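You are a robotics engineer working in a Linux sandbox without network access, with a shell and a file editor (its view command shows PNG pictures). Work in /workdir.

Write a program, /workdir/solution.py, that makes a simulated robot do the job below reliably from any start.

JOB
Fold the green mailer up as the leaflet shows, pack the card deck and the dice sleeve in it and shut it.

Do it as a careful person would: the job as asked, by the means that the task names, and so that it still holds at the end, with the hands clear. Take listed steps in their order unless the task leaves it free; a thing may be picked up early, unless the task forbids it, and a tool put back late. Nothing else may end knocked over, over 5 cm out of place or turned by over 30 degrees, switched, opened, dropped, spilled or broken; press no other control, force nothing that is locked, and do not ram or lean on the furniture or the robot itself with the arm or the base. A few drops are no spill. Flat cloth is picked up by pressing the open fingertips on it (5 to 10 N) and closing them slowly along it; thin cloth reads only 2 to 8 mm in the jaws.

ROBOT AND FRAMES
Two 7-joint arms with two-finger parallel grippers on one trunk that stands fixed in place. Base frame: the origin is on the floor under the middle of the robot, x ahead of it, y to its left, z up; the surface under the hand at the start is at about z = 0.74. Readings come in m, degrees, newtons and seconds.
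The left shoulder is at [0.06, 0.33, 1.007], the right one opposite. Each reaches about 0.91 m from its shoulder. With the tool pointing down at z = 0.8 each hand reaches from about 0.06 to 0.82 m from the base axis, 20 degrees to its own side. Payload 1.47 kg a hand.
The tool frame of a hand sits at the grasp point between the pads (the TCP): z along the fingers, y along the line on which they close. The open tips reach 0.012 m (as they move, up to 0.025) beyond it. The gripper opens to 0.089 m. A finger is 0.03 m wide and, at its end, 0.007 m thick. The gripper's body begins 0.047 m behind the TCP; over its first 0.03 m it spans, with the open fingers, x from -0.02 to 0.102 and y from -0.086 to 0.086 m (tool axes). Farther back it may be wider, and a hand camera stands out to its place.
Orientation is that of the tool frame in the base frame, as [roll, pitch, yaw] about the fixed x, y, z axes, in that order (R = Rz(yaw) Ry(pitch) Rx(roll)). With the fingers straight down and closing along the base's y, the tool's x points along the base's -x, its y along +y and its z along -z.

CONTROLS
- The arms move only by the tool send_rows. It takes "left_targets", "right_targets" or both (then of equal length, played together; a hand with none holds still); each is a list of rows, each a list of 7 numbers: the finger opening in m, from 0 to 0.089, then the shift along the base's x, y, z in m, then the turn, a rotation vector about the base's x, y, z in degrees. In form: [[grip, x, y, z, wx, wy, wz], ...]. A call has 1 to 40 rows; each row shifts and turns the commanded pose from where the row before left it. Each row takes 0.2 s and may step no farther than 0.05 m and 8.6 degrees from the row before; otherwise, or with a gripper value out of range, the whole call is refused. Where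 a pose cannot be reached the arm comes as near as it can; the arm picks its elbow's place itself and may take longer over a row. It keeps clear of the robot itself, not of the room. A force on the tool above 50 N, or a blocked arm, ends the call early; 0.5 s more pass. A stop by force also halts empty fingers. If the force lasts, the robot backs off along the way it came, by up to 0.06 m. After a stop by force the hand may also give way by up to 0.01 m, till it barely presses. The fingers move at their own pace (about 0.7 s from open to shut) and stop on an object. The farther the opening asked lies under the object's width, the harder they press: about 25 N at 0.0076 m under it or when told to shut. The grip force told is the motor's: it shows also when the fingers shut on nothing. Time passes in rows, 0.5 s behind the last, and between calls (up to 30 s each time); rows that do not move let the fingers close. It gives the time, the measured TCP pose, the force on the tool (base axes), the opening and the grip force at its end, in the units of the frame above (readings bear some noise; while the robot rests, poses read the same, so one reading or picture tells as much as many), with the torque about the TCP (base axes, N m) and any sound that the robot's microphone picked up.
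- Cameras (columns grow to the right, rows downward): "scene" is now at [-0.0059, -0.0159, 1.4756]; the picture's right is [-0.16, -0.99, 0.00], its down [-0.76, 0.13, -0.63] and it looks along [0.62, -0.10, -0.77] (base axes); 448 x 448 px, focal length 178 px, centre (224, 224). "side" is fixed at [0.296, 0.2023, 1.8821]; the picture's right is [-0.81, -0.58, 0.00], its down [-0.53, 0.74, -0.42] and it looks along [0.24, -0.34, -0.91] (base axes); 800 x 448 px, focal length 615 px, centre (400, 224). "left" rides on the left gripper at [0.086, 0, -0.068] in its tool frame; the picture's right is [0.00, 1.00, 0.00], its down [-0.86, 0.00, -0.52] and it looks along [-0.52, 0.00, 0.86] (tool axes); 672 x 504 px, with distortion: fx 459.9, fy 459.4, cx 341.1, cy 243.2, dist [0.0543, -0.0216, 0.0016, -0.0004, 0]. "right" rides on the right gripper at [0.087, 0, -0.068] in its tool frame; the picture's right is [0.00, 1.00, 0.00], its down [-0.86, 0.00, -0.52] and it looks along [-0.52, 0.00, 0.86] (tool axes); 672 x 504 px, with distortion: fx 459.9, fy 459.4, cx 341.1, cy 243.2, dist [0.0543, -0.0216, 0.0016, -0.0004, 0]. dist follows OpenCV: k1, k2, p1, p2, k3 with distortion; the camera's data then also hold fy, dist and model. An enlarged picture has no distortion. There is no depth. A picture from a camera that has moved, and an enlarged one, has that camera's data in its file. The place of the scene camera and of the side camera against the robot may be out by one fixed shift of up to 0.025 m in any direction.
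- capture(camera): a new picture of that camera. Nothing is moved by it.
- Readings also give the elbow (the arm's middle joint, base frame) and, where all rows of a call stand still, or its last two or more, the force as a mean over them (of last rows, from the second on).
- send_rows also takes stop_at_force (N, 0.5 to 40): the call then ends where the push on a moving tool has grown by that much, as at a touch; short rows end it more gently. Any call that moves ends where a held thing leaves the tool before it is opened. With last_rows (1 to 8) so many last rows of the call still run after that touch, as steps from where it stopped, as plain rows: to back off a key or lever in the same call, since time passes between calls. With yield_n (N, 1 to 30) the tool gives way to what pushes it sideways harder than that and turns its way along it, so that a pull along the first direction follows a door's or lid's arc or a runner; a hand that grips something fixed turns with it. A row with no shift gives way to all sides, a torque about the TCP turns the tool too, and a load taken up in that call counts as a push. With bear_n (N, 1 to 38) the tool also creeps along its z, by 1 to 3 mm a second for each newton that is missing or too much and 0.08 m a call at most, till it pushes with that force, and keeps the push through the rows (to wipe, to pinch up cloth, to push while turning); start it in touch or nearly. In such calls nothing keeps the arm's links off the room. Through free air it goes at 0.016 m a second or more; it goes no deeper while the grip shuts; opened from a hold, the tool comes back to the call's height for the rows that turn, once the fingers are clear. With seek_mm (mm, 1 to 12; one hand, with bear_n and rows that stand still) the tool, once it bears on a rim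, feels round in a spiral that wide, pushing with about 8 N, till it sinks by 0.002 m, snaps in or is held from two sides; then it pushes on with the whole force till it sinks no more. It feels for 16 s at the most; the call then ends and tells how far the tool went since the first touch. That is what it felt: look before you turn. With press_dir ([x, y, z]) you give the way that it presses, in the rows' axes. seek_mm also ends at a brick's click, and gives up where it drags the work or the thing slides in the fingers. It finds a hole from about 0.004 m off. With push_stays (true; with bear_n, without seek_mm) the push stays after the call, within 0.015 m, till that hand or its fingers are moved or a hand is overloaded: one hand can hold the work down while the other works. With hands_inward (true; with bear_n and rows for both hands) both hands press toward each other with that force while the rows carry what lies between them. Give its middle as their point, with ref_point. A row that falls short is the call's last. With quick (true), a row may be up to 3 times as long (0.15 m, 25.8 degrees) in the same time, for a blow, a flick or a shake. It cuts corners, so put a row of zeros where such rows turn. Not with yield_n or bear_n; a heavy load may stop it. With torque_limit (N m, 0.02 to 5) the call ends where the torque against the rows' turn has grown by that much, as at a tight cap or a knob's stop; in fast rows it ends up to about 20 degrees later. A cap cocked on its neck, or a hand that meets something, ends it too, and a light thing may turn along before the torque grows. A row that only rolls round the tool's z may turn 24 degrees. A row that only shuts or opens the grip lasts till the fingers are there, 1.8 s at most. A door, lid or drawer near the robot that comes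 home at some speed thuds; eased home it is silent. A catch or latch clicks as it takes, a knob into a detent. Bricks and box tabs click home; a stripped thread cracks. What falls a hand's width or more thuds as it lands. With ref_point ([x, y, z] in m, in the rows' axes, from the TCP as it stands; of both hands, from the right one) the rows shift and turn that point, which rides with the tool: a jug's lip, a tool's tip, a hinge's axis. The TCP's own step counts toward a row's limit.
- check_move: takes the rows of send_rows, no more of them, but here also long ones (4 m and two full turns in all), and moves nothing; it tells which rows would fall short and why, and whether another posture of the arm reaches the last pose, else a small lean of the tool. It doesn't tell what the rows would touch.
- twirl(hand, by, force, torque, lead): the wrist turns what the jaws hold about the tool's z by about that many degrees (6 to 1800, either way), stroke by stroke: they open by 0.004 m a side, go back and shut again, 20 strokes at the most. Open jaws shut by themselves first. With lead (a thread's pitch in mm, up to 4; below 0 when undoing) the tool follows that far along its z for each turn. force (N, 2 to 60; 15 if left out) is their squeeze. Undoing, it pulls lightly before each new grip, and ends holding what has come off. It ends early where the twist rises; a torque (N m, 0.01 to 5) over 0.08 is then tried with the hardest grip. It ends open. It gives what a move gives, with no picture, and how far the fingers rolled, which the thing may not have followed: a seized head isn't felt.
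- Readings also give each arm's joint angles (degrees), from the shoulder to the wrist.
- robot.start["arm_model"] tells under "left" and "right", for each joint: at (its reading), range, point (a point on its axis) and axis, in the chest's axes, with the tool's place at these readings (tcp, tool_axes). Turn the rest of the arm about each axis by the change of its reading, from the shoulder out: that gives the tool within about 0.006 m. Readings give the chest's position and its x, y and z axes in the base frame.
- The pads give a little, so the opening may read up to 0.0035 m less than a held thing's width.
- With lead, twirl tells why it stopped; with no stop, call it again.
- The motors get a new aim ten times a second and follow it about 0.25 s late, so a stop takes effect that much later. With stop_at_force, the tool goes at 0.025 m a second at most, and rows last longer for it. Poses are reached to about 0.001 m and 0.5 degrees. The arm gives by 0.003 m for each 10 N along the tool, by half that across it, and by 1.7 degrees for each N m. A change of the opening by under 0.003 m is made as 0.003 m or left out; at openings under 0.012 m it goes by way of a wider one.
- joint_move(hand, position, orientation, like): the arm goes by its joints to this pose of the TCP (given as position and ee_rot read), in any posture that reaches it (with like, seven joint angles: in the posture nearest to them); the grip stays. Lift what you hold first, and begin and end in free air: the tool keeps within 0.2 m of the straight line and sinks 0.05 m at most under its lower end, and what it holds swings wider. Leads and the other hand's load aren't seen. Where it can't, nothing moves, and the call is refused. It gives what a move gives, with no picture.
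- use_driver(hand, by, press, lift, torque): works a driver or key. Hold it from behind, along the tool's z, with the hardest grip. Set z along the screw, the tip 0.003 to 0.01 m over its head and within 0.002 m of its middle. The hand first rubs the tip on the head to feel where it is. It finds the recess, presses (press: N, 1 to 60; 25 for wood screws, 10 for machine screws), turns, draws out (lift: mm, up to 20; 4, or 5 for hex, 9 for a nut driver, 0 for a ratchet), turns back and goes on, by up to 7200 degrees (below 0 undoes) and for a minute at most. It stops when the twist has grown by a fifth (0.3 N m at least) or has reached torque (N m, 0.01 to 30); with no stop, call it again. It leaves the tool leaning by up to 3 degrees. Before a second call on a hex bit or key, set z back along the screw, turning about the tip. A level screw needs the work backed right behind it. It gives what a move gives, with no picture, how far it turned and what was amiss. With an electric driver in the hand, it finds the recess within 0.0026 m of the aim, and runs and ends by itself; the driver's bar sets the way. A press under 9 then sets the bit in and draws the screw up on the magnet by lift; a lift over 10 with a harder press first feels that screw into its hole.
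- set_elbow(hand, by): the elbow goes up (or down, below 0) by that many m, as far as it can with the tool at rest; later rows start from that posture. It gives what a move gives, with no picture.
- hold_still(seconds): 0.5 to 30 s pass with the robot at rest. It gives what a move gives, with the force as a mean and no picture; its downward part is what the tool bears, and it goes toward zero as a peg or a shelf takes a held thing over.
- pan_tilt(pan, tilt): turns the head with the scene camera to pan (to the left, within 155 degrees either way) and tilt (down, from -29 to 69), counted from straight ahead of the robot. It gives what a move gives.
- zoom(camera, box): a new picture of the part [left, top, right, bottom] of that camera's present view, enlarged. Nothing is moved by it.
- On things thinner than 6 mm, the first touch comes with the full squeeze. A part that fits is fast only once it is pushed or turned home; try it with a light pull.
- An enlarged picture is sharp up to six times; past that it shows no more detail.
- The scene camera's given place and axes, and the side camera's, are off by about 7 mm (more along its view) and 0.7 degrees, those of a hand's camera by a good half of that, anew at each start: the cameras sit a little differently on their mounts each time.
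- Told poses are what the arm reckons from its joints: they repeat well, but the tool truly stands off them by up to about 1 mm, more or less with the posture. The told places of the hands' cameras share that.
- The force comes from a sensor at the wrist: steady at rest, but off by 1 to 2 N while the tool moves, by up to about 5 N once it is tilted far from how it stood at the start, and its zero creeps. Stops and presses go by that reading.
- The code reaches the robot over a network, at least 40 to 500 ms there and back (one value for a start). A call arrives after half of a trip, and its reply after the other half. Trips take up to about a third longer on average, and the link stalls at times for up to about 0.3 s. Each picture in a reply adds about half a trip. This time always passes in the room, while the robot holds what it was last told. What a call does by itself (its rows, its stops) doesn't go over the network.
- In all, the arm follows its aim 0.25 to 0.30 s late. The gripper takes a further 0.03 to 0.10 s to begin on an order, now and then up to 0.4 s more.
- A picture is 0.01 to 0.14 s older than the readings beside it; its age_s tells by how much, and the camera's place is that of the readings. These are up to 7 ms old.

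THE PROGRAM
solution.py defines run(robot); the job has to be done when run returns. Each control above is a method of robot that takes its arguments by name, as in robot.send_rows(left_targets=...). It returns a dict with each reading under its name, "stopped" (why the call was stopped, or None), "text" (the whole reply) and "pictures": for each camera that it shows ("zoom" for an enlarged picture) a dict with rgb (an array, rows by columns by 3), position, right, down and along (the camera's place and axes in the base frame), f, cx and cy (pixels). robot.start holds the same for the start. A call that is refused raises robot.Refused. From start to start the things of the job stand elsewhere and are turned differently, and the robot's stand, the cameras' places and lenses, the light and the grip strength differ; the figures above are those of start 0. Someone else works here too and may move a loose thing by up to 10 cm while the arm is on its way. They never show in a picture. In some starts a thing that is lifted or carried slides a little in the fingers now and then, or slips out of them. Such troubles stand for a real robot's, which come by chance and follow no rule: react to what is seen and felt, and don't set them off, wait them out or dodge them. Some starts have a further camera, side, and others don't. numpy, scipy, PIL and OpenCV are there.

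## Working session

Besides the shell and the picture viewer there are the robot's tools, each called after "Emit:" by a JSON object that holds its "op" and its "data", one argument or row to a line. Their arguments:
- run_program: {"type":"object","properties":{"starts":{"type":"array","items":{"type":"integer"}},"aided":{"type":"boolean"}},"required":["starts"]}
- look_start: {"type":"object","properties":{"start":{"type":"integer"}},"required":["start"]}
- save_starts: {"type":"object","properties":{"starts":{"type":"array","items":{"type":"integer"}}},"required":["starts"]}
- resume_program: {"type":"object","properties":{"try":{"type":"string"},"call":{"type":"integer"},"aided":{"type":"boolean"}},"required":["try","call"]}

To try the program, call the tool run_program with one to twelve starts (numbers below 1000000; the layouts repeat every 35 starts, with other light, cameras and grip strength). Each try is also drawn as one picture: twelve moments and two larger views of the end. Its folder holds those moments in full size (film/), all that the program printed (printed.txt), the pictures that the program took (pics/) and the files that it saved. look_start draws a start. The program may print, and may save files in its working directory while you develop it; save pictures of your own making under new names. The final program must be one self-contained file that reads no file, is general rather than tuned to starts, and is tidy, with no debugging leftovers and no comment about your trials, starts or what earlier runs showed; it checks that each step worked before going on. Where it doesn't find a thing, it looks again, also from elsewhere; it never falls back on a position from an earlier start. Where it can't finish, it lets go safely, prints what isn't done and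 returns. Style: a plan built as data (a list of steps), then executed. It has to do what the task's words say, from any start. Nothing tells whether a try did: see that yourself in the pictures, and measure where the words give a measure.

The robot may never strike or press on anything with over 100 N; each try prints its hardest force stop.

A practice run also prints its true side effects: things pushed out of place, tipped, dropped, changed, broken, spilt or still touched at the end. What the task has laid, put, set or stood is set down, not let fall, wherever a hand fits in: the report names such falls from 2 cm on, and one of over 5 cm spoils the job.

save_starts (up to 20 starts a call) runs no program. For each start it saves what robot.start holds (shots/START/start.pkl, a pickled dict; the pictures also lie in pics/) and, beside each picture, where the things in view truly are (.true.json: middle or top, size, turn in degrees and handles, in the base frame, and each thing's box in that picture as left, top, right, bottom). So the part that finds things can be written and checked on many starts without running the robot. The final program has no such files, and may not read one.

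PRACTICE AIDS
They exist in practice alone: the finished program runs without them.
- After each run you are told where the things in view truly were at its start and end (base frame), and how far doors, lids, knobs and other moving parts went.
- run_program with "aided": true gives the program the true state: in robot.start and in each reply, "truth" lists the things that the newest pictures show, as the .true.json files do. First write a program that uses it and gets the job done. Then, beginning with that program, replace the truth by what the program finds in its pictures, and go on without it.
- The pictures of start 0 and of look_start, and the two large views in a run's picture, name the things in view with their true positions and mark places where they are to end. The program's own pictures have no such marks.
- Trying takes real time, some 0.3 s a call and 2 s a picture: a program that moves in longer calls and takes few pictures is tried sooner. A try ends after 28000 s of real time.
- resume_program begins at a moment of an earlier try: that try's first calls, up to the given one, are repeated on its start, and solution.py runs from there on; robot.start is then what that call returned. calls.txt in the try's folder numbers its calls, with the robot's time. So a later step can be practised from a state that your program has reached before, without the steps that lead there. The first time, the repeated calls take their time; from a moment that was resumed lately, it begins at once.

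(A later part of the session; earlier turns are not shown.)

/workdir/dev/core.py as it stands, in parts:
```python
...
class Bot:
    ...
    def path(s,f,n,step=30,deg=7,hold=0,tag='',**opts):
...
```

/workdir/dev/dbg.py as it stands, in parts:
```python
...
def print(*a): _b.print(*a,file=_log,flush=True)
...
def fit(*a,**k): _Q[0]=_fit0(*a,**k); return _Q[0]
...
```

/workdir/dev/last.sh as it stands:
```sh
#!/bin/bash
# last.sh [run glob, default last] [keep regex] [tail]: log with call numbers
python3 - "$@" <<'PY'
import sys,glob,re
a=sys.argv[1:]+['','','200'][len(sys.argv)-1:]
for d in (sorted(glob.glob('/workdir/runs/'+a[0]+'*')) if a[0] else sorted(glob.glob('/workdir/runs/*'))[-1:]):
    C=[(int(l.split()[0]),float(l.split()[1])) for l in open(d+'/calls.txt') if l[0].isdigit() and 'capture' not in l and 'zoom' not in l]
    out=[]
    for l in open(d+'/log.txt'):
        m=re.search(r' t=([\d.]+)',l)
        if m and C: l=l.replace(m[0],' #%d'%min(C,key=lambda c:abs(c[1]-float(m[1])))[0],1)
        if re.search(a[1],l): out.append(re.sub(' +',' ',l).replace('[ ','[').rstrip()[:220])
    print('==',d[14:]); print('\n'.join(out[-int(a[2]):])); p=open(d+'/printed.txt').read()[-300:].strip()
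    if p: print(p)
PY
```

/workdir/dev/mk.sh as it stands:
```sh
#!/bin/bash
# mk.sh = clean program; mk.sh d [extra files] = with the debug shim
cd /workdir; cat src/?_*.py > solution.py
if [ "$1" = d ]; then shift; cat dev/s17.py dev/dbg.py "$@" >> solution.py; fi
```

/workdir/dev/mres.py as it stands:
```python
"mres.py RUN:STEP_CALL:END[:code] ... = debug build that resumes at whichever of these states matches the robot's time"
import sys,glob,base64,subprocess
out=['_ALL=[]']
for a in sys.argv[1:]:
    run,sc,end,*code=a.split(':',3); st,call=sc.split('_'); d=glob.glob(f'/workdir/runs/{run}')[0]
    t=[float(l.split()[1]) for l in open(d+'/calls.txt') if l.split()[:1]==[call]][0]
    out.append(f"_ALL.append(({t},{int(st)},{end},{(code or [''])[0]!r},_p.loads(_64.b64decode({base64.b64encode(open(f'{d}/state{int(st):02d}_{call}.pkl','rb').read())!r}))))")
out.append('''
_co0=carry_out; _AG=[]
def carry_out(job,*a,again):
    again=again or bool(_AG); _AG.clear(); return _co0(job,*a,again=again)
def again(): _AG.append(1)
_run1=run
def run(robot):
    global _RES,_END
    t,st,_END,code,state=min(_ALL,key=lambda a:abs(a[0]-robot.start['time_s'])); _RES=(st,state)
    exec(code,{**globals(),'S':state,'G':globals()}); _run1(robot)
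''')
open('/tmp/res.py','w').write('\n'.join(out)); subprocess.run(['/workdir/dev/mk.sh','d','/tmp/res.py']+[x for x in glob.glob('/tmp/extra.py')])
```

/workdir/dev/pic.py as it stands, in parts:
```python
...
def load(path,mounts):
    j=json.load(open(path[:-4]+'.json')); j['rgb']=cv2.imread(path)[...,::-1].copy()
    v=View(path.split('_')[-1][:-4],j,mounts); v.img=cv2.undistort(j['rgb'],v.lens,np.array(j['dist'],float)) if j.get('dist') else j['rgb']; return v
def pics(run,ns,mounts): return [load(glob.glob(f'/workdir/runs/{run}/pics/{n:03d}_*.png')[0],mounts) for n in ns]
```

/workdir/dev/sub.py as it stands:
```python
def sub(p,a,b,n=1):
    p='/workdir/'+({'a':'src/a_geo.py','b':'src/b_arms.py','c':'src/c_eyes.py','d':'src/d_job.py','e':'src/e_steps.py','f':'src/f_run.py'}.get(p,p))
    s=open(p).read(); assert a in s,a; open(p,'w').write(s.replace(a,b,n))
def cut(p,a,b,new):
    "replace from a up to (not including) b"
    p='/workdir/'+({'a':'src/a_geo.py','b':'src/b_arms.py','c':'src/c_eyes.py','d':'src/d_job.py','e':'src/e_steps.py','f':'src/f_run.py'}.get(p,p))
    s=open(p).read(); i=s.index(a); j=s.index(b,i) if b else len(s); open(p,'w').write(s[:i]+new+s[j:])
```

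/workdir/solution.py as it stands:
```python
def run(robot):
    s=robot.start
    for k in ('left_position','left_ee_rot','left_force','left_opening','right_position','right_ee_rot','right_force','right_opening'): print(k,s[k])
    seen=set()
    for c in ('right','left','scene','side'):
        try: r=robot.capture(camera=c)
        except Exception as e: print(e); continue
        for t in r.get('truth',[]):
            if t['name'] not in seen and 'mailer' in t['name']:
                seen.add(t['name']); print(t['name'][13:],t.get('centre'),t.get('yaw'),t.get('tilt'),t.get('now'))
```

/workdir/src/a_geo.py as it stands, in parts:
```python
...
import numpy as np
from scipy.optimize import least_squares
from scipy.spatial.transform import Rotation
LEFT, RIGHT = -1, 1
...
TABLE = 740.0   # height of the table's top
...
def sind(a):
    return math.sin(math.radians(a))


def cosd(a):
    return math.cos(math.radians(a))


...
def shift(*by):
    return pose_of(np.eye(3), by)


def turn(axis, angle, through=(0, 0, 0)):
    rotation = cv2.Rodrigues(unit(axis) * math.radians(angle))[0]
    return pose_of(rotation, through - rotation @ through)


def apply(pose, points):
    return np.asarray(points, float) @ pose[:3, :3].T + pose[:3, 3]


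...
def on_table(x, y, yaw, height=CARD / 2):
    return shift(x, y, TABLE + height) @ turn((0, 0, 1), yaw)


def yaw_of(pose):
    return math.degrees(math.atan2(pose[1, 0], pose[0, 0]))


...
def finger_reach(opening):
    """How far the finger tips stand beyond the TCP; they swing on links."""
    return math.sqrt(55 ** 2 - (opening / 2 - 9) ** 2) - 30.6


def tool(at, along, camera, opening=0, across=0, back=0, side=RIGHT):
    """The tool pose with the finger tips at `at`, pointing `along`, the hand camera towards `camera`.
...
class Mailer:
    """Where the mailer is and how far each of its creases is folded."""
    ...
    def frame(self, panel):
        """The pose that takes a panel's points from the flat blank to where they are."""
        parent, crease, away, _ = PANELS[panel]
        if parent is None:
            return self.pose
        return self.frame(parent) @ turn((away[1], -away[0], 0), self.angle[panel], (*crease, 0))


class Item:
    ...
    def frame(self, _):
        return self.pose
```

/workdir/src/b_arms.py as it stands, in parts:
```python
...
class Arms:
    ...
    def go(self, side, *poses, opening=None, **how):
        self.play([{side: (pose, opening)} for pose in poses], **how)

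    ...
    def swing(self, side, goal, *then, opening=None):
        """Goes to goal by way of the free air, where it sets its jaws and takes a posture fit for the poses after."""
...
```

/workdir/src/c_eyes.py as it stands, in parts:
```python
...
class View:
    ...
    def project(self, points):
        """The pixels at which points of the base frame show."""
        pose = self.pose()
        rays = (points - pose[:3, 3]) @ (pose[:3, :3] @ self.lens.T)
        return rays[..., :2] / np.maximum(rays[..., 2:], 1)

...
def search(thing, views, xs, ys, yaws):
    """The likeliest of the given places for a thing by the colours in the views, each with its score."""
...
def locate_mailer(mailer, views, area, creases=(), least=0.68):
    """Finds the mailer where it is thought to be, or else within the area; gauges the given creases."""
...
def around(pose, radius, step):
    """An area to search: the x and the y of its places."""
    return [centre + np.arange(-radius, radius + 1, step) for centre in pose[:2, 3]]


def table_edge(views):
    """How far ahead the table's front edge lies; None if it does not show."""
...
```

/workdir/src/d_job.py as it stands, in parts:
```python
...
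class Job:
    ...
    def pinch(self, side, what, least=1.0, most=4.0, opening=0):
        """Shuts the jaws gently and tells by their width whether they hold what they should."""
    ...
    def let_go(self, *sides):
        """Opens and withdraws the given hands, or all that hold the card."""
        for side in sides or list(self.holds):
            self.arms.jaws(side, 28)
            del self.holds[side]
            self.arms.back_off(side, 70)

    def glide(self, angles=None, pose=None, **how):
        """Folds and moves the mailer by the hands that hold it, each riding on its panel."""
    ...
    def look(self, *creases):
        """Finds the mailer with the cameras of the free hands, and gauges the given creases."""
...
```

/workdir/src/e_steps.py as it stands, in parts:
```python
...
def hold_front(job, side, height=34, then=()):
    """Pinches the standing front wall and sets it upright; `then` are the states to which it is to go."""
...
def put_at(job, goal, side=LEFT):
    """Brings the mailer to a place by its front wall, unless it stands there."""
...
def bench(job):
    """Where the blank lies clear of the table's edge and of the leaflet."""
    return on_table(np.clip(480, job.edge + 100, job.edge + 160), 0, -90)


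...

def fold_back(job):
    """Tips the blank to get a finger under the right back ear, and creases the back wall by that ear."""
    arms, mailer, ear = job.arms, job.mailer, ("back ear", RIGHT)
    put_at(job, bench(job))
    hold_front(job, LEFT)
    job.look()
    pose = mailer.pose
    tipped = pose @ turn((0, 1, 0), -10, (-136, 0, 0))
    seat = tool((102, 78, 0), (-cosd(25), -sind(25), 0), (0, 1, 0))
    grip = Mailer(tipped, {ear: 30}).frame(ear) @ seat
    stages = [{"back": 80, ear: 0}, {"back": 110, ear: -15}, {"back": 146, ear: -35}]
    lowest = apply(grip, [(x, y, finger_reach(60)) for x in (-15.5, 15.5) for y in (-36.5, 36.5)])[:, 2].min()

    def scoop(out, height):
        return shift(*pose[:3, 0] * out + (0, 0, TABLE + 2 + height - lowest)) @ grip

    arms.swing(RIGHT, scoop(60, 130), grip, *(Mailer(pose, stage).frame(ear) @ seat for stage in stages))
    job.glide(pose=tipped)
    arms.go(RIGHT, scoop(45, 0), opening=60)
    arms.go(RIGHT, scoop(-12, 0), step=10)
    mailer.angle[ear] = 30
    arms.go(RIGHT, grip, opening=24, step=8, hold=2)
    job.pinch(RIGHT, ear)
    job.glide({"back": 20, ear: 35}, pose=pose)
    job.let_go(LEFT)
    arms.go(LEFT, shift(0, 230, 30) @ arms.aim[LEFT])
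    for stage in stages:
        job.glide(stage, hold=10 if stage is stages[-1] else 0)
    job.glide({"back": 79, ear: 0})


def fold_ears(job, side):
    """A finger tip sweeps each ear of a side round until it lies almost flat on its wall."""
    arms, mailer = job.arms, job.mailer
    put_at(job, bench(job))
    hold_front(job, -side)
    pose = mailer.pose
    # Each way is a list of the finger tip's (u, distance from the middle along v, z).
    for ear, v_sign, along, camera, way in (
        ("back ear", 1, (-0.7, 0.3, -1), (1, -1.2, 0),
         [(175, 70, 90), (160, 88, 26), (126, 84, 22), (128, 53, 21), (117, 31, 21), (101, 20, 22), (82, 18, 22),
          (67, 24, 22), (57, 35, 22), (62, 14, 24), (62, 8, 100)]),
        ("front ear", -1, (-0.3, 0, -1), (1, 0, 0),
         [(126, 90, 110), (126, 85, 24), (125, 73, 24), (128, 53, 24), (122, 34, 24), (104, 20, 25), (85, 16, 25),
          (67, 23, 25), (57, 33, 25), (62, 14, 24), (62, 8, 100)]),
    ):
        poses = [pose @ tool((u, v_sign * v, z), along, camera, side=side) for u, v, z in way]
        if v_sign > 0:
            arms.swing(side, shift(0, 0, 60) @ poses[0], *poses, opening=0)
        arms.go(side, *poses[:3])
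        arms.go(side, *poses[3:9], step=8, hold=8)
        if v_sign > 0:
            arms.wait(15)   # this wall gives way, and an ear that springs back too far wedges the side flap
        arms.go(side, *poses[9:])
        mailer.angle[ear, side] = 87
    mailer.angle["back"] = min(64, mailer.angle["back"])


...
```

```bash
cd /workdir; ls runs/074_start212/pics | grep -v json | head -40 | tr '\n' ' '; cat dev/pic.py; cat src/c_eyes.py | sed -n '100,257p'
```

```text
000_left.png 000_right.png 000_scene.png 000_side.png 007_scene.png 009_left.png 012_right.png 016_scene.png 022_left.png 025_left.png 044_scene.png 050_right.png 052_right.png 058_right.png 061_left.png 076_left.png 081_right.png 095_left.png 099_right.png 103_left.png 105_left.png 108_left.png 111_right.png 114_right.png 116_right.png 119_left.png 121_right.png 124_left.png 159_left.png 162_right.png 166_right.png 173_right.png 197_left.png 200_right.png 204_scene.png 206_left.png 208_right.png 211_left.png 213_left.png 217_right.png "views from the pictures that a run took"
import json,cv2,numpy as np,glob
from solution import *
def load(path,mounts):
    j=json.load(open(path[:-4]+'.json')); j['rgb']=cv2.imread(path)[...,::-1].copy()
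    v=View(path.split('_')[-1][:-4],j,mounts); v.img=cv2.undistort(j['rgb'],v.lens,np.array(j['dist'],float)) if j.get('dist') else j['rgb']; return v
def pics(run,ns,mounts): return [load(glob.glob(f'/workdir/runs/{run}/pics/{n:03d}_*.png')[0],mounts) for n in ns]
    return (found.sum() + 1) / (clear + 1)


def fit(thing, views, creases=(), learn=False):
    """Lays a thing's model on its outline in the views, by moving it over the table and bending
    the given creases, and tells how well it then fits. Mounts that are not known yet give way too."""
    pose, angles, mounts = thing.pose, dict(thing.angle), views[0].mounts
    cameras = sorted({view.camera for view in views} - set(mounts))
    spread = np.array([30, 30, 15] + [4] * len(creases) + [4, 4, 4, 0.4, 0.4, 0.4] * len(cameras))

    def misfit(scaled):
        values = scaled * spread
        thing.pose = pose @ shift(*values[:2], 0) @ turn((0, 0, 1), values[2])
        thing.angle.update({crease: angles[crease] + bend for crease, bend in zip(creases, values[3:])})
        for camera, mount in zip(cameras, values[3 + len(creases):].reshape(-1, 6)):
            mounts[camera] = pose_of(Rotation.from_rotvec(mount[3:], degrees=True).as_matrix(), mount[:3])
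        return np.concatenate([np.sum(rims(thing, view)[0][found] * normals, 1) - places
                               for view, (found, normals, places, _) in zip(views, matches)] + [scaled])

    scaled = np.zeros(len(spread))
    for reach in (20, 12, 7, 4, 4):
        matches = [match_outline(thing, view, reach) for view in views]
        scaled = least_squares(misfit, scaled, loss="cauchy", f_scale=reach / 5, max_nfev=6).x
        misses = misfit(scaled)[:-len(scaled)]
    for camera in () if learn else cameras:
        del mounts[camera]
    return np.sum(abs(misses) < 2.5) / max(sum(match[3] for match in matches), 25)


def search(thing, views, xs, ys, yaws):
    """The likeliest of the given places for a thing by the colours in the views, each with its score."""
    height = thing.pose[2, 3] - TABLE
    places = np.array([(x, y, 0) for x in xs for y in ys])[:, None]
    scores = np.zeros((len(yaws), len(places)))
    for view in views:
        for points, colours, most in thing.clues():
            suits = cv2.blur(sum(weight * view.maps[name] for name, weight in colours.items()), (3, 3))
            for row, yaw in zip(scores, yaws):
                pixels = view.project(places + apply(on_table(0, 0, yaw, height), points))
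                row += np.minimum(view.sample(suits, pixels).mean(1), most)
    best = scores.max(1)
    peaks = np.flatnonzero((best >= np.roll(best, 1)) & (best >= np.roll(best, -1)))
    return [(on_table(*places[scores[k].argmax(), 0, :2], yaws[k], height), best[k] / len(views))
            for k in sorted(peaks, key=lambda k: -best[k])[:6]]


def gauge(mailer, views, crease):
    """Sets a crease to the angle at which the edges of its panels show best in the views."""
    panels = [panel for panel in PANELS if crease in (panel, PANELS[panel][0])]
    most = {"front": 94, "back": 94, "lid": 60, ("outer", LEFT): 90, ("outer", RIGHT): 90}.get(crease, 126)
    choices = [{crease: angle} for angle in range(-12, most + 1, 2)]
    if crease[0] == "outer" and crease[1] not in mailer.locked:
        panels.append(("inner", crease[1]))
        choices = [{crease: angle, panels[-1]: curl} for angle in range(0, 90, 5) for curl in range(0, 130, 10)]

    def contrast(angles):
        mailer.angle.update(angles)
        total = 0
        for view in views:
            pixels, normals = rims(mailer, view, panels)
            steps = [np.ptp(view.profiles(name, pixels, normals, 1.5), axis=1) for name in ("shade", "warmth")]
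            total += np.minimum(sum(steps), 0.6).mean() - view.profiles("wood", pixels, normals, 4)[:, 0].mean()
        return total

    mailer.angle.update(max(choices, key=contrast))


def gauge_lid(mailer, views):
    """Sets a lid that is nearly shut to the angle at which two views show its print in the same place."""
    grid = np.array([[(u, v, -CARD / 2) for u in range(-75, 76, 2)] for v in range(122, 214, 2)])

    def likeness(angle):
        points = apply(Mailer(mailer.pose, {**mailer.angle, "lid": angle}).frame("lid"), grid)
        return np.corrcoef([view.sample("shade", view.project(points)).ravel() for view in views])[0, 1]

    angle = max(range(50, 98), key=likeness)
    if likeness(angle) > 0.7:
        mailer.angle["lid"] = angle
    else:
        gauge(mailer, views, "lid")


def locate_mailer(mailer, views, area, creases=(), least=0.68):
    """Finds the mailer where it is thought to be, or else within the area; gauges the given creases."""
    pose, angles = mailer.pose, mailer.angle
    flat = angles["back"] <= 20
    fits = [(least, pose, angles)]   # the least quality that counts, and what is kept if none reaches it

    def best():
        return max(fits, key=lambda found: found[0])

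    def fit_from(guess):
        mailer.pose, mailer.angle = guess, dict(angles)
        if creases:
            fit(mailer, views)
        for _ in range(5):
            for crease in creases:
                if crease == "lid" and len(views) > 1:
                    gauge_lid(mailer, views)
                else:
                    gauge(mailer, views, crease)
            walls = ("front", "back") if len(views) > 1 else ("back",)
            loose = [crease for crease in walls if mailer.angle[crease] > 20]
            if "back" in loose and mailer.angle["lid"] < 50:
                loose.append("lid")
            loose += [(panel, s) for s in SIDES if mailer.curled(s) for panel in ("outer", "inner")]
            before, quality = mailer.pose, fit(mailer, views, loose)
            if max(apart(before, mailer.pose)) < 3:
                break
        fits.append((quality, mailer.pose, mailer.angle))
        _, mailer.pose, mailer.angle = best()
        return quality > (0.85 if flat else least)

    if not fit_from(pose):
        yaws = yaw_of(pose) + (np.arange(-180, 180, 6) if flat else np.arange(-80, 81, 5))
        any(fit_from(guess) for guess, _ in search(mailer, views, *area, yaws))
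    if flat:   # the flat blank looks much the same end for end
        fit_from(mailer.pose @ turn((0, 0, 1), 180))
    return best() is not fits[0]


def locate_item(item, views, area, close=True):
    """Finds an item within the area by its colours and, from close by, exactly by its outline."""
    before = item.pose
    for item.pose, score in search(item, views, *area, np.arange(0, 180, 6))[:3]:
        if (fit(item, views) if close else 0.5) > max(0.4, 2.45 - score):
            return True
    item.pose = before
    return False


def around(pose, radius, step):
    """An area to search: the x and the y of its places."""
    return [centre + np.arange(-radius, radius + 1, step) for centre in pose[:2, 3]]


def table_edge(views):
    """How far ahead the table's front edge lies; None if it does not show."""
    xs = np.arange(180, 520.0)
    grid = np.array([[(x, y, TABLE) for x in xs] for y in range(-500, 500, 5)])
    votes = np.zeros(len(xs))
    for view in views:
        pixels = view.project(grid)
        wood = view.sample("wood", pixels)
        floor = view.sample(1 - view.maps["wood"] - view.maps["green"], pixels)
        beyond, before = (cv2.blur(part, (24, 1), anchor=(anchor, 0)) for part, anchor in ((wood, 0), (floor, 23)))
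        votes += np.sum((beyond * before) ** 4, 0)
    return xs[votes.argmax()] if votes.max() > 8 else None


class Eyes:
    """Takes views, corrected by what is known of how the cameras sit on their mounts."""

    def __init__(self, robot):
        self.robot, self.mounts = robot, {}

    def view(self, camera):
        return View(camera, self.robot.capture(camera=camera)["pictures"][camera], self.mounts)
```

```bash
cd /workdir; dev/py <<'E'
from sub import *
cut('e','def fold_back(job):','def fold_ears(','''def fold_back(job):
    """Tips the blank to get a finger under the right back ear, and creases the back wall by that ear."""
    arms, mailer, ear = job.arms, job.mailer, ("back ear", RIGHT)
    if mailer.angle[ear]:
        job.look("back", ear)
    put_at(job, bench(job))
    hold_front(job, LEFT)
    job.look()
    pose, back = mailer.pose, mailer.angle["back"]
    flat, bend = back + mailer.angle[ear] < 9, max(30 - back, mailer.angle[ear])
    tipped = pose @ turn((0, 1, 0), -10, (-136, 0, 0))
    seat = tool((102, 78, 0), (-cosd(25), -sind(25), 0), (0, 1, 0))
    grip = Mailer(tipped, {"back": back, ear: bend}).frame(ear) @ seat
    stages = [{"back": 80, ear: 0}, {"back": 110, ear: -15}, {"back": 146, ear: -35}]
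    lowest = apply(grip, [(x, y, finger_reach(60)) for x in (-15.5, 15.5) for y in (-36.5, 36.5)])[:, 2].min()

    def scoop(out, height):
        return shift(*pose[:3, 0] * out + (0, 0, TABLE + 2 + height - lowest)) @ grip

    way_in = [scoop(45, 0), scoop(-12, 0)] if flat else [grip @ shift(0, 0, -70), grip]
    arms.swing(RIGHT, shift(0, 0, 130) @ way_in[0], grip, *(Mailer(pose, stage).frame(ear) @ seat for stage in stages))
    job.glide(pose=tipped)
    arms.go(RIGHT, way_in[0], opening=60 if flat else 50)
    arms.go(RIGHT, way_in[1], step=10)
    mailer.angle[ear] = bend
    arms.go(RIGHT, grip, opening=24, step=8, hold=2)
    job.pinch(RIGHT, ear)
    job.glide({"back": 20, ear: 35}, pose=pose)
    job.let_go(LEFT)
    arms.go(LEFT, shift(0, 230, 30) @ arms.aim[LEFT])
    for stage in stages:
        job.glide(stage, hold=10 if stage is stages[-1] else 0)
    job.glide({"back": 79, ear: 0})


''')
E
sed -i 's/arms.swing(RIGHT, shift(0, 0, 130) @ way_in\[0\], grip, \*(Mailer(pose, stage).frame(ear) @ seat for stage in stages))/above = shift(*pose[:3, 0] * 15 + (0, 0, 130)) @ way_in[0]\n    arms.swing(RIGHT, above, grip, *(Mailer(pose, stage).frame(ear) @ seat for stage in stages))/' src/e_steps.py
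dev/mk.sh d; python3 dev/dry.py; for st in "0,34" "0,60" "0,12" "30,20" "55,0"; do echo "== $st"; cat > /tmp/xb.py <<E
_fb0=fold_back
def fold_back(job):
    b,e=$st; job.mailer.angle.update({"back":b,("back ear",RIGHT):e}); _fb0(job)
E
dev/mk.sh d /tmp/xb.py; for edge in 270 424; do PAN=1 python3 dev/dry.py $edge 574,-71,-90 520,400,20 520,-400,20 | grep -E 'fold_back|!!|not' | cut -c1-200; done; done
```

```text
== 0,34
== 0,60
  !! margin -179 [-1, 31, 15, 61, 17, 109, 12] swing:397<fold_back<fold_back:1728
swing:404<fold_back<fold_back:1728 r:IKERR=-20 r:J4straight=10
fold_back<fold_back:1728 r:IKERR=-9 r:J4straight=23
== 0,12
== 30,20
== 55,0
```

```bash
cd /workdir; sed -i 's/max(30 - back, mailer.angle\[ear\])/np.clip(mailer.angle[ear], 30 - back, 45)/' src/e_steps.py
for st in "0,34" "0,60" "30,20" "55,0"; do echo "== $st"; cat > /tmp/xb.py <<E
_fb0=fold_back
def fold_back(job):
    b,e=$st; job.mailer.angle.update({"back":b,("back ear",RIGHT):e}); _fb0(job)
E
dev/mk.sh d /tmp/xb.py; for edge in 424; do PAN=1 python3 dev/dry.py $edge 574,-71,-90 520,400,20 520,-400,20 | grep -E 'fold_back|!!|not' | cut -c1-200; done; done
dev/mk.sh
cat > /tmp/c212.py <<'E'
from pic import *
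import pickle,glob
np.set_printoptions(precision=1,suppress=True,linewidth=200)
R='074_start212'; M={}; m=Mailer(on_table(500,0,-90))
V=pics(R,(95,99),M); print(locate_mailer(m,V,around(m.pose,130,10)),m.pose[:2,3])
V=pics(R,(103,105,108,111,114,116),M); print(fit(m,V,learn=True),m.pose[:2,3], table_edge(V)); edge=table_edge(V)
print(glob.glob('runs/073_start209/state06*'))
S=pickle.load(open(glob.glob('runs/073_start209/state06*')[0],'rb')); t=S['things']['mailer']
m.pose=on_table(529,10,-90); m.angle['front']=90
V=pics(R,(159,162),M); print(locate_mailer(m,V,around(m.pose,130,10)),m.pose[:2,3],yaw_of(m.pose))
pose=m.pose; ang=dict(m.angle); ang['back ear',1]=30
t.update(pose=pose@turn((0,1,0),-10,(-136,0,0)),angle=ang); S['eyes']['mounts']=M; S['aim']=None; S['holds']={-1:'front'}; S['grip']={-1:0,1:0}; S['call']=150; S['A']={}; S['T']={}; S['job']['edge']=edge
S['things']['deck'].update(pose=on_table(531,410,34,0)); S['things']['dice'].update(pose=on_table(735,-438,-151,0))
pickle.dump(S,open('runs/074_start212/state06_150.pkl','wb'))
m.angle=dict(ang); V=pics(R,(197,200),M); print(locate_mailer(m,V,around(m.pose,130,10),['back',('back ear',1)]),m.pose[:2,3],m.angle['back'],m.angle['back ear',1])
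E
dev/py /tmp/c212.py
```

```text
== 0,34
== 0,60
== 30,20
== 55,0
True [499.7   0.3]
0.9981203007518797 [500.5  -1. ] 425.0
['runs/073_start209/state06_139.pkl']
True [528.1   0.6] -90.11244212468989
True [529.4   6. ] 2 34
```

```bash
cd /workdir; python3 dev/mres.py '074_start212:6_150:10:again()'; grep -c . solution.py
```

```text
1451
```

Emit:
{"op": "resume_program", "data": {
  "try": "074_start212",
  "call": 150,
  "aided": true
}}

```text
start 212: the program ran to its end; ended at 754 s after 200 calls; force stops 0; side effects: none; picture: runs/079_start212/film.png
truly, at the start (base frame, m): green mailer middle [0.598, -0.132, 0.741], turned -119.0 degrees; card deck middle [0.743, 0.091, 0.751], turned 124.0 degrees; green mailer inside top [0.601, -0.134, 0.742], turned -119.0 degrees; dice sleeve middle [0.735, -0.438, 0.751], turned -151.0 degrees
truly, at the end (base frame, m): green mailer middle [0.512, -0.069, 0.741], turned -69.0 degrees; card deck middle [0.531, 0.41, 0.749], turned 124.0 degrees; green mailer inside top [0.516, -0.067, 0.742], turned -69.0 degrees; dice sleeve middle [0.735, -0.438, 0.751], turned -151.0 degrees; green mailer left lid wing middle [0.525, 0.049, 0.856], turned to 1.3 degrees (shut 90.0, open 0.0); green mailer right lid wing middle [0.6, -0.148, 0.856], turned to 0.6 degrees (shut 90.0, open 0.0); green mailer tuck flap middle [0.563, -0.049, 0.936], turned to 0.1 degrees (shut 90.0, open 0.0); green mailer right wall top middle [0.544, -0.152, 0.803], turned to 88.1 degrees (shut 90.0, open 0.0); green mailer left inner wall middle [0.445, 0.107, 0.743], turned to 1.1 degrees (shut 90.0, open 0.0); green mailer left wall top middle [0.457, 0.077, 0.742], turned to 1.0 degrees (shut 90.0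, open 0.0); green mailer lid middle [0.563, -0.049, 0.855], turned to -0.3 degrees (shut 90.0, open 0.0); green mailer right front ear middle [0.514, -0.163, 0.771], turned to 89.5 degrees (shut 90.0, open 0.0); green mailer left back ear middle [0.509, 0.025, 0.77], turned to 90.0 degrees (shut 90.0, open 0.0); green mailer right outer wall middle [0.544, -0.154, 0.772], turned to 89.6 degrees (shut 90.0, open 0.0); green mailer right inner wall middle [0.543, -0.149, 0.773], turned to 92.3 degrees (shut 90.0, open 0.0); green mailer left outer wall middle [0.469, 0.045, 0.741], turned to 0.7 degrees (shut 90.0, open 0.0)
truly, parts that move: green mailer right back ear turns from 90 (shut) to 0 (open) degrees: 46.6 at the start, -35.1 to 155.7 on the way, 89.5 at the end; green mailer left front ear turns from 90 (shut) to 0 (open) degrees: -1.2 at the start, -1.2 to 167 on the way, 90 at the end; green mailer front wall turns from 90 (shut) to 0 (open) degrees: 97.2 at the start, 84.8 to 97.3 on the way, 87.3 at the end; green mailer right lid wing turns from 90 (shut) to 0 (open) degrees: 0.6 at the start, 0.6 to 0.6 on the way, 0.6 at the end; green mailer right outer wall turns from 90 (shut) to 0 (open) degrees: -0 at the start, -0 to 90.5 on the way, 89.6 at the end; green mailer right wall top turns from 90 (shut) to 0 (open) degrees: 0.3 at the start, 0.2 to 103.6 on the way, 88.1 at the end; green mailer left outer wall turns from 90 (shut) to 0 (open) degrees: 0.5 at the start, -0 to 7.5 on the way, 0.7 at the end; green mailer right inner wall turns from 90 (shut) to 0 (open) degrees: 0.1 at the start, 0.1 to 106.2 on the way, 92.3 at the end
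```

```bash
cd /workdir; dev/last.sh 079 'STEP|look|Could|!!|fold_back|stand_clear' 60 | cut -c1-170
```

```text
== 079_start212
relieve<stand_clear:779 #151 |r e=0,0,0 F=1,-6,0 g=4.1 dbox=2,8,-13,1 beR=46 fr=97 ba=-6
stand_clear:781 #152 |r e=-2,4,1 F=-1,0,0 g=24.1 dbox=2,3,-19,0 beR=60
stand_clear:782 #153 |r e=-2,5,1 F=-1,0,0 g=24.1 dbox=2,3,-21,0 fr=87 beR=35
relieve<stand_clear:779 #154 |l e=0,-3,0 F=0,0,-1 g=2.0 dbox=2,0,-21,0 fr=87 beR=35
stand_clear:781 #155 |l e=0,-3,0 F=0,0,-1 g=22.1 dbox=2,0,-23,0 fr=87 beR=35
stand_clear:782 #156 |l e=-1,-2,0 F=0,0,-1 g=22.1 dbox=2,0,-23,0 beR=35 fr=87
 look v2 q=0.46 err=0.5,-0.8,0.3 fr=88/87 ba=2/0
STEP 6 fold_back call=166
 look fold_back:990 v4 q=0.46 err=0.5,-0.6,0.3 fr=87/87 ba=2/0 beR=36/35
swing:404<hold_front<fold_back:992 #171 |l e=-1,0,-1 F=0,0,0 g=32.3 dbox=-0,1,0,-0 fr=87 beR=35
hold_front<fold_back:992 #173 |l e=0,0,0 F=0,0,-1 g=32.3 dbox=-0,1,0,-0 fr=87 beR=35
pinch:685<hold_front<fold_back:992 #174 |l e=0,0,0 F=0,0,0 g=16.3 dbox=-0,1,0,-0 fr=87 beR=35
pinch:685<hold_front<fold_back:992 #175 |l e=0,0,0 F=0,0,0 g=8.8 dbox=-0,1,0,-0 fr=87 beR=35
pinch:686<hold_front<fold_back:992 #176 |l e=0,0,0 F=0,0,0 g=2.0 dbox=-0,1,0,-0 fr=87 beR=35
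glide:709<hold_front<fold_back:992 #177 |l e=-1,0,0 F=0,0,0 g=2.0 dbox=-0,1,0,-0 beR=35
 look fold_back:993 v6 q=0.47 err=0.7,-0.7,0.3 fr=88/88
swing<fold_back:1007 #180 |r e=0,0,0 F=-1,0,0 g=88.7 dbox=-1,1,0,-0 beR=35
glide<fold_back:1008 #181 |l e=0,0,1 F=0,0,0 g=2.0 dbox=-1,-0,1,-0 rL=4 iL=3 beR=35
fold_back:1009 #182 |r e=-1,0,0 F=0,0,0 g=49.6 dbox=-1,1,2,-0 beR=35 rL=5 iL=3
fold_back:1010 #183 |r e=0,0,0 F=0,0,0 g=49.6 dbox=-1,1,2,-0 beR=35 rL=5
fold_back:1012 #184 |r e=0,0,0 F=0,0,0 g=23.5 dbox=-1,1,2,-0 beR=35 rL=5
pinch<fold_back:1013 #185 |r e=0,0,0 F=0,0,0 g=15.6 dbox=-1,1,2,-0 beR=35 rL=5
pinch<fold_back:1013 #186 |r e=0,0,0 F=-1,0,0 g=7.5 dbox=-1,1,2,-0 beR=35 rL=5
pinch<fold_back:1013 #187 |r e=-1,1,0 F=-1,2,1 g=2.0 dbox=-1,1,1,-0 beR=36 rL=5
glide<fold_back:1014 #188 |l e=0,0,0 F=0,-2,-1 g=2.0 |r e=0,-1,0 F=0,1,1 g=2.0 dbox=0,-0,0,-0 beR=34 ba=19
let_go<fold_back:1015 #189 |l e=0,0,0 F=0,0,0 g=27.9 dbox=-2,-1,0,1 beR=35 fr=87 ba=19
let_go<fold_back:1015 #190 |l e=-1,0,0 F=0,0,-1 g=27.9 dbox=-2,-1,0,1 beR=35 ba=19 fr=87
fold_back:1016 #191 |l e=0,1,1 F=0,0,-1 g=27.9 dbox=-2,-1,0,1 beR=35 ba=19 fr=87
glide<fold_back:1018 #192 |r e=0,0,0 F=0,0,2 g=2.0 dbox=-6,-4,0,4 beR=3 ba=80 fr=87
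glide<fold_back:1018 #193 |r e=-1,-1,1 F=-1,0,2 g=2.0 dbox=-6,-3,0,3 beR=-12 ba=110 fr=87
glide<fold_back:1018 #194 |r e=0,0,0 F=-1,0,1 g=2.0 dbox=-1,-0,0,-0 beR=-35 ba=146 fr=87
glide<fold_back:1019 #195 |r e=0,0,0 F=-1,1,3 g=2.0 dbox=-2,-1,0,1 ba=79 fr=87
 look v8 q=0.96 err=1.4,0.3,0.1 fr=87/87 ba=77/76
STEP 7 fold_ears call=205
 look v11 q=0.97 err=0.9,0.2,0.1 fr=88/88 ba=64/63 feR=90/90 beR=94/93
STEP 8 fold_ears call=234
 look v14 q=0.98 err=0.6,0.1,0.2 fr=88/88 ba=63/62 feL=92/92 beL=92/93
STEP 9 roll_side call=263
carry:884<put_at<roll_side:1114 #275 |r e=0,0,18 F=-1,0,0 g=2.0 dbox=-1,1,-6,0 beR=93 ba=62 beL=93 !! stopped in row 6 (right hand): the force on the tool changed by as m
 look roll_side:1114 v17 q=0.91 err=1.4,-0.1,0.0 fr=88/88 ba=63/62
 look roll_side:1115 v19 q=0.94 err=1.6,-0.7,-0.3 fr=88/87 ba=86/90 li=5/-0
 look roll_side:1116 v20 q=0.75 err=2.7,1.6,-0.5 fr=90/87 ba=92/90
seat_tabs<roll_side:1130 #331 |r e=1,0,3 F=-2,-1,6 g=6.8 dbox=-3,-1,0,1 !! heard: click, click
 look v22 q=0.87 err=1.1,0.2,-0.1 fr=88/87 ba=90/90 oR=90/90
```

```bash
cd /workdir; dev/mk.sh; cat runs/074_start220/printed.txt; ls runs/074_start220/pics | grep -v json | head -60 | tr '\n' ' '; grep -n -c . runs/074_start220/calls.txt; cat > /tmp/c220.py <<'E'
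from pic import *
import pickle,glob,re
np.set_printoptions(precision=1,suppress=True,linewidth=200)
R='074_start220'; M={}
fs=sorted(f for f in glob.glob(f'runs/{R}/pics/*.png') if 'scene' not in f and 'side' not in f)[2:44]
m=Mailer(on_table(500,0,-90))
for a,b in zip(fs,fs[1:]):
    na,nb=[int(re.search(r'/(\d+)_',x)[1]) for x in (a,b)]
    if nb-na<6 and a[-8:]!=b[-8:]:
        V=[load(a,M),load(b,M)]; ok=locate_mailer(m,V,around(m.pose,200,12)); print(na,nb,ok,m.pose[:2,3],round(yaw_of(m.pose),1),table_edge(V))
E
dev/py /tmp/c220.py
```

```text
Could not put the dice sleeve aside: the fingers came down on the dice sleeve
Could not slide the blank to the table's edge: the blank does not slide to the table's edge
The mailer is folded, packed and shut.
000_left.png 000_right.png 000_scene.png 000_side.png 008_scene.png 011_left.png 013_right.png 017_scene.png 023_left.png 026_left.png 046_scene.png 052_right.png 055_right.png 069_left.png 072_right.png 079_right.png 081_right.png 086_right.png 089_left.png 103_left.png 108_right.png 121_left.png 126_right.png 139_left.png 143_right.png 156_left.png 160_right.png 173_left.png 177_right.png 190_left.png 194_right.png 206_left.png 211_right.png 230_left.png 234_right.png 237_left.png 239_left.png 241_left.png 245_right.png 247_right.png 249_right.png 251_left.png 254_right.png 257_left.png 288_left.png 291_right.png 296_right.png 302_right.png 327_right.png 331_left.png 335_right.png 358_right.png 362_left.png 366_left.png 388_left.png 393_right.png 397_left.png 412_right.png 414_left.png 419_left.png 679
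74 74 True [ 559.1 -160.4] -132.5 377.0
74 74 True [ 560.8 -160. ] -132.6 377.0
74 74 True [ 559.8 -162.2] -132.7 381.0
74 74 True [ 559.6 -159. ] -132.6 367.0
74 74 True [ 559.1 -160.3] -132.5 377.0
74 74 True [ 559.3 -160.3] -132.5 376.0
74 74 True [515.1  12.7] -98.1 366.0
74 74 False [515.1  12.7] -98.1 377.0
74 74 True [436.7  -1.6] -90.3 379.0
74 74 True [440.1  -1.1] -90.5 367.0
74 74 True [457.1  -0.6] -90.0 367.0
74 74 True [458.5   0. ] -90.1 377.0
74 74 True [442.3   0.2] -90.0 378.0
74 74 True [448.7  -0.1] -90.5 367.0
74 74 True [455.5   0.2] -90.0 367.0
74 74 True [456.9   0.3] -90.1 377.0
74 74 True [442.6   0. ] -90.1 377.0
74 74 True [448.4   0. ] -90.5 367.0
74 74 True [454.4   0.1] -90.1 367.0
74 74 True [455.5   0.2] -90.1 377.0
74 74 True [442.5  -0.1] -89.9 367.0
74 74 True [443.6   0.8] -90.0 373.0
74 74 True [444.9  -3.2] -90.0 375.0
74 74 True [440.8   0.3] -90.0 368.0
74 74 True [442.6   0. ] -89.9 367.0
74 74 True [442.6  -0. ] -89.9 377.0
74 74 True [477.5   3.9] -89.9 377.0
```

```bash
cd /workdir; cat > /tmp/c220b.py <<'E'
from pic import *
R='074_start220'; M={}
ns=(103,108,121,126,139,143,156,160,230,234)
V=pics(R,ns,M)
for n,v in zip(ns,V): print(n,v.camera,table_edge([v]))
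for k in range(0,len(ns),2): print(ns[k],table_edge(V[k:k+2]))
out=[]
for v in V[2:6]:
    grid=np.array([[(x,y,TABLE) for y in np.arange(400,-400,-1.)] for x in np.arange(440,310,-1.)])
    p=v.project(grid).astype(np.float32); im=cv2.remap(v.img,p[...,0],p[...,1],cv2.INTER_LINEAR); 
    w=(cv2.remap(v.maps['wood'].astype(np.float32),p[...,0],p[...,1],cv2.INTER_LINEAR)*255).astype(np.uint8)
    out.append(np.hstack([im,np.dstack([w]*3)]))
cv2.imwrite('/tmp/s.png',np.vstack(out)[...,::-1])
E
dev/py /tmp/c220b.py; sed -n 1,100p src/c_eyes.py
```

```text
103 left 366.0
108 right 377.0
121 left 367.0
126 right 379.0
139 left 367.0
143 right 377.0
156 left 366.0
160 right 378.0
230 left 366.0
234 right 378.0
103 366.0
121 379.0
139 367.0
156 378.0
230 367.0

# ---------------------------------------------------------------- the eyes

def balanced(warm, yellow, lit):
    """A picture's two hues without its colour cast, which the table tells: it is the warmest large surface."""
    table = lit & (abs(warm - 0.25) < 0.38) & (abs(yellow - 0.45) < 0.33)
    if table.mean() < 0.03:
        return warm, yellow
    table &= warm + yellow >= np.percentile((warm + yellow)[table], 88)
    for _ in range(2):
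        table = lit & (abs(warm - np.median(warm[table])) < 0.14) & (abs(yellow - np.median(yellow[table])) < 0.14)
    return warm - np.median(warm[table]) + 0.26, yellow - np.median(yellow[table]) + 0.42


class View:
    """A picture without distortion, its camera, and what colour each of its pixels has."""

    def __init__(self, camera, picture, mounts):
        self.camera, self.mounts = camera, mounts
        self.told = pose_of(np.column_stack([picture[axis] for axis in ("right", "down", "along")]),
                            1000 * np.array(picture["position"]))
        self.lens = np.array([(picture["f"], 0, picture["cx"] - 0.5),
                              (0, picture.get("fy", picture["f"]), picture["cy"] - 0.5), (0, 0, 1)])
        rgb = picture["rgb"].astype(np.float32)
        if picture.get("dist") is not None:
            rgb = cv2.undistort(rgb, self.lens, np.array(picture["dist"], float))
        rgb = cv2.GaussianBlur(rgb, (0, 0), 0.7)
        r, g, b = np.log(rgb + 4).transpose(2, 0, 1)
        warm, yellow = balanced(r - g, g - b, lit=g > 3.5)
        masks = {"green": (warm < -0.12) & (yellow > 0.08),
                 "wood": (warm > 0.1) & (warm < 0.6) & (yellow > 0.26),
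                 "purple": (yellow < -0.04) & (abs(warm) < 0.3) & (b > 3),
                 "red": (warm > 0.32) & (yellow < 0.26) & (warm > yellow + 0.15) & (r > 3.5)}
        masks["pale"] = ~np.any(list(masks.values()), 0) & (g > np.median(g) - 0.2)
        self.maps = {name: mask.astype(np.float32) for name, mask in masks.items()}
        self.maps.update(greenness=rgb[..., 1] - rgb[..., 0], blueness=rgb[..., 2].copy(), shade=g.copy(), warmth=warm)

    def pose(self):
        """Where the camera truly stood, as far as its mount is known."""
        return self.told @ self.mounts.get(self.camera, np.eye(4))

    def project(self, points):
        """The pixels at which points of the base frame show."""
        pose = self.pose()
        rays = (points - pose[:3, 3]) @ (pose[:3, :3] @ self.lens.T)
        return rays[..., :2] / np.maximum(rays[..., 2:], 1)

    def sample(self, name, pixels):
        """The values of a map, or of a named one, at a table of pixels; 0 outside the picture."""
        image = self.maps[name] if isinstance(name, str) else name
        return cv2.remap(image, pixels.astype(np.float32), None, cv2.INTER_LINEAR)

    def profiles(self, name, pixels, normals, reach):
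        """A map's values across edges, a row for each, in steps of half a pixel."""
        return self.sample(name, pixels[:, None] + normals[:, None] * np.arange(-reach, reach + 0.1, 0.5)[:, None])


def rims(thing, view, faces=None):
    """Points on the edges of a thing's faces: their pixels and outward directions in the view."""
    pixels, normals = [], []
    for face in faces or thing.faces:
        frame = thing.frame(face)
        lift = np.sign((view.pose()[:3, 3] - frame[:3, 3]) @ frame[:3, 2]) * thing.thickness / 2
        here, ahead, outside = view.project(apply(frame, thing.rims[face] + (0, 0, lift)))
        across = unit((ahead - here) @ [(0, 1), (-1, 0)] + 1e-9)
        pixels.append(here)
        normals.append(across * np.sign(np.sum(across * (outside - here), 1, keepdims=True)))
    return np.vstack(pixels), np.vstack(normals)


def match_outline(thing, view, reach):
    """Looks for a thing's outline up to `reach` pixels from where it should be.

    Gives the rim points that were found, their normals, their places along these, and
    how many points could have been found.
    """
    pixels, normals = rims(thing, view)
    cover = np.zeros_like(view.maps["wood"])
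    for face, corners in thing.faces.items():
        cv2.fillPoly(cover, [np.int32(view.project(apply(thing.frame(face), corners)).round())], 1.0)
    inward = view.profiles(np.ones_like(cover), pixels, normals, 4).min(1) > 0.9
    free = inward & (view.profiles(cover, pixels, normals, 4)[:, -3:].max(1) < 0.1)
    inside, outside, signal = (sum(view.profiles(name, pixels, normals, reach + 3) for name in names)
                               for names in thing.edge)
    fall = signal[:, 5:-7] - signal[:, 7:-5]
    fall = fall * (inside[:, :-12] > 0.5) * (outside[:, 12:] > 0.5)
    nearest = fall * np.exp(-np.linspace(-1, 1, fall.shape[1]) ** 2 / 2)
    peak, rows = nearest.argmax(1), np.arange(len(fall))
    found = free & (fall[rows, peak] > 3) & (peak > 0) & (peak < fall.shape[1] - 1)
    near = np.clip(peak[:, None] + np.arange(-3, 4), 0, fall.shape[1] - 1)
    weight = np.maximum(fall[rows[:, None], near] - fall[rows, peak, None] / 2, 1e-6)
    offset = (weight * near).sum(1) / weight.sum(1) / 2 - reach
    clear = free & (np.maximum(inside, outside)[:, [0, -1]].min(1) > 0.5)
    return found, normals[found], (np.sum(pixels * normals, 1) + offset)[found], np.sum(clear | found)


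def agreement(thing, view):
    """The share of a thing's outline that shows where it should."""
    found, _, _, clear = match_outline(thing, view, 4)
    return (found.sum() + 1) / (clear + 1)
```

View /tmp/s.png

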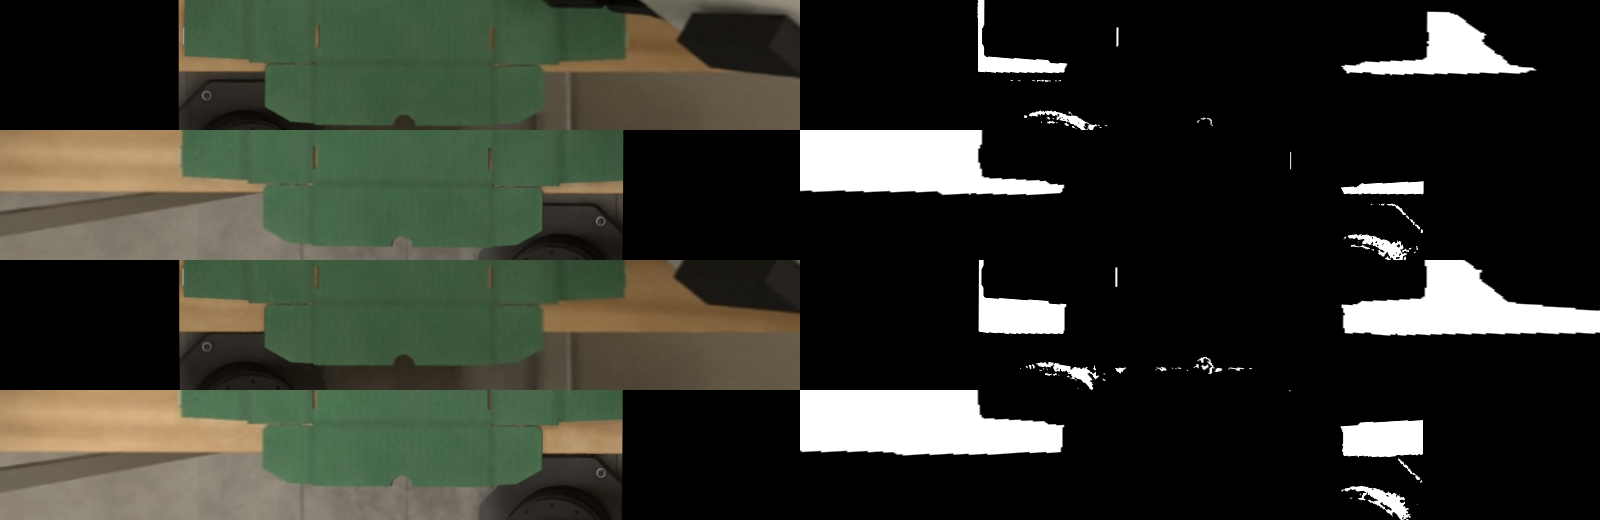

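```bash
cd /workdir; cp solution.py /tmp/old_sol.py; dev/py <<'E'
from sub import *
sub('c','return xs[votes.argmax()] if votes.max() > 8 else None','return xs[gaussian_filter1d(votes, 8).argmax()] if votes.max() > 8 else None')
sub('a','from scipy.optimize','from scipy.ndimage import gaussian_filter1d\nfrom scipy.optimize')
E
dev/mk.sh; cat > /tmp/ce.py <<'E'
from pic import *
import re,sys
sys.path.insert(0,'/tmp'); import old_sol
V=pics('074_start220',(103,108,121,126,139,143,156,160,230,234),{})
print([table_edge(V[k:k+2]) for k in range(0,10,2)])
for d in sorted(glob.glob('runs/074_*'))+sorted(glob.glob('runs/068_*')):
    fs=sorted(glob.glob(d+'/pics/*.png')); sc=[f for f in fs if 'scene' in f][1]
    fs=[f for f in fs if 'scene' not in f and 'side' not in f][2:24]; n=[int(f.split('/')[-1][:3]) for f in fs]
    out=[]
    for i in range(len(fs)-1):
        if n[i+1]-n[i]<6 and fs[i][-8:]!=fs[i+1][-8:]:
            V=[load(f,{}) for f in fs[i:i+2]]; a,b=old_sol.table_edge(V),table_edge(V)
            out.append(f'{a:.0f}/{b:.0f}' if a else '-')
    V=[load(sc,{})]; print(d[5:],'scene',old_sol.table_edge(V),table_edge(V),*out[:7])
E
dev/py /tmp/ce.py
```

```text
[np.float64(370.0), np.float64(375.0), np.float64(372.0), np.float64(373.0), np.float64(371.0)]
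074_start210 scene 355.0 355.0 368/369 368/369 370/370 369/370 370/370 372/372 370/371
074_start211 scene 289.0 289.0 327/327 327/327 327/326 327/328 321/321 323/324 327/326
074_start212 scene 398.0 398.0 421/423 421/423 423/424 422/423 426/426 423/426 421/421
074_start213 scene 384.0 384.0 423/423 424/424 424/423 423/423 424/425 421/420 423/423
074_start214 scene 368.0 367.0 383/382 382/381 380/380 380/379 379/378 366/370 371/376
074_start215 scene 396.0 396.0 425/425 425/425 425/425 425/425 424/423 425/424 422/423
074_start216 scene 323.0 323.0 323/328 323/328 321/324 321/324 319/322 326/328 331/325
074_start217 scene 320.0 320.0 322/325 322/325 322/323 320/323 321/322 322/322 326/326
074_start218 scene 300.0 299.0 321/323 322/323 321/323 327/324 326/326 323/322 317/317
074_start219 scene 289.0 289.0 319/319 318/318 318/318 318/318 318/318 319/320 316/318
074_start220 scene 352.0 352.0 377/372 377/372 376/372 366/370 379/375 367/372 378/373
074_start221 scene 274.0 274.0 284/268 284/269 283/278 283/276 275/274 272/269 265/271
068_start176 scene 308.0 308.0 313/316 312/316 314/315 313/319 317/318 324/323 314/317
068_start179 scene 358.0 357.0 376/375 376/375 376/375 375/375 376/375 372/371 367/370
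068_start184 scene 312.0 311.0 326/326 326/326 325/325 325/325 325/325 327/326 324/323
068_start186 scene 260.0 259.0 273/273 273/273 271/271 274/274 273/273 273/272 271/271
068_start187 scene 365.0 365.0 374/374 375/376 374/376 374/376 377/376 374/375 376/376
068_start191 scene 398.0 399.0 423/423 423/423 422/422 422/421 423/423 427/427 421/421
068_start197 scene 355.0 354.0 370/372 370/372 372/371 372/371 372/372 370/375 372/371
068_start201 scene 347.0 347.0 374/374 374/374 376/375 375/375 373/373 373/373 374/374
068_start203 scene 336.0 335.0 321/321 321/321 322/321 323/323 322/320 326/323 322/322
068_start205 scene 258.0 257.0 275/277 273/276 279/276 279/277 270/273 270/273 276/275
068_start207 scene 303.0 301.0 328/326 329/327 329/327 325/324 325/325 324/324 325/324
068_start209 scene 305.0 305.0 329/329 329/329 329/329 327/326 327/327 327/327 326/327
```

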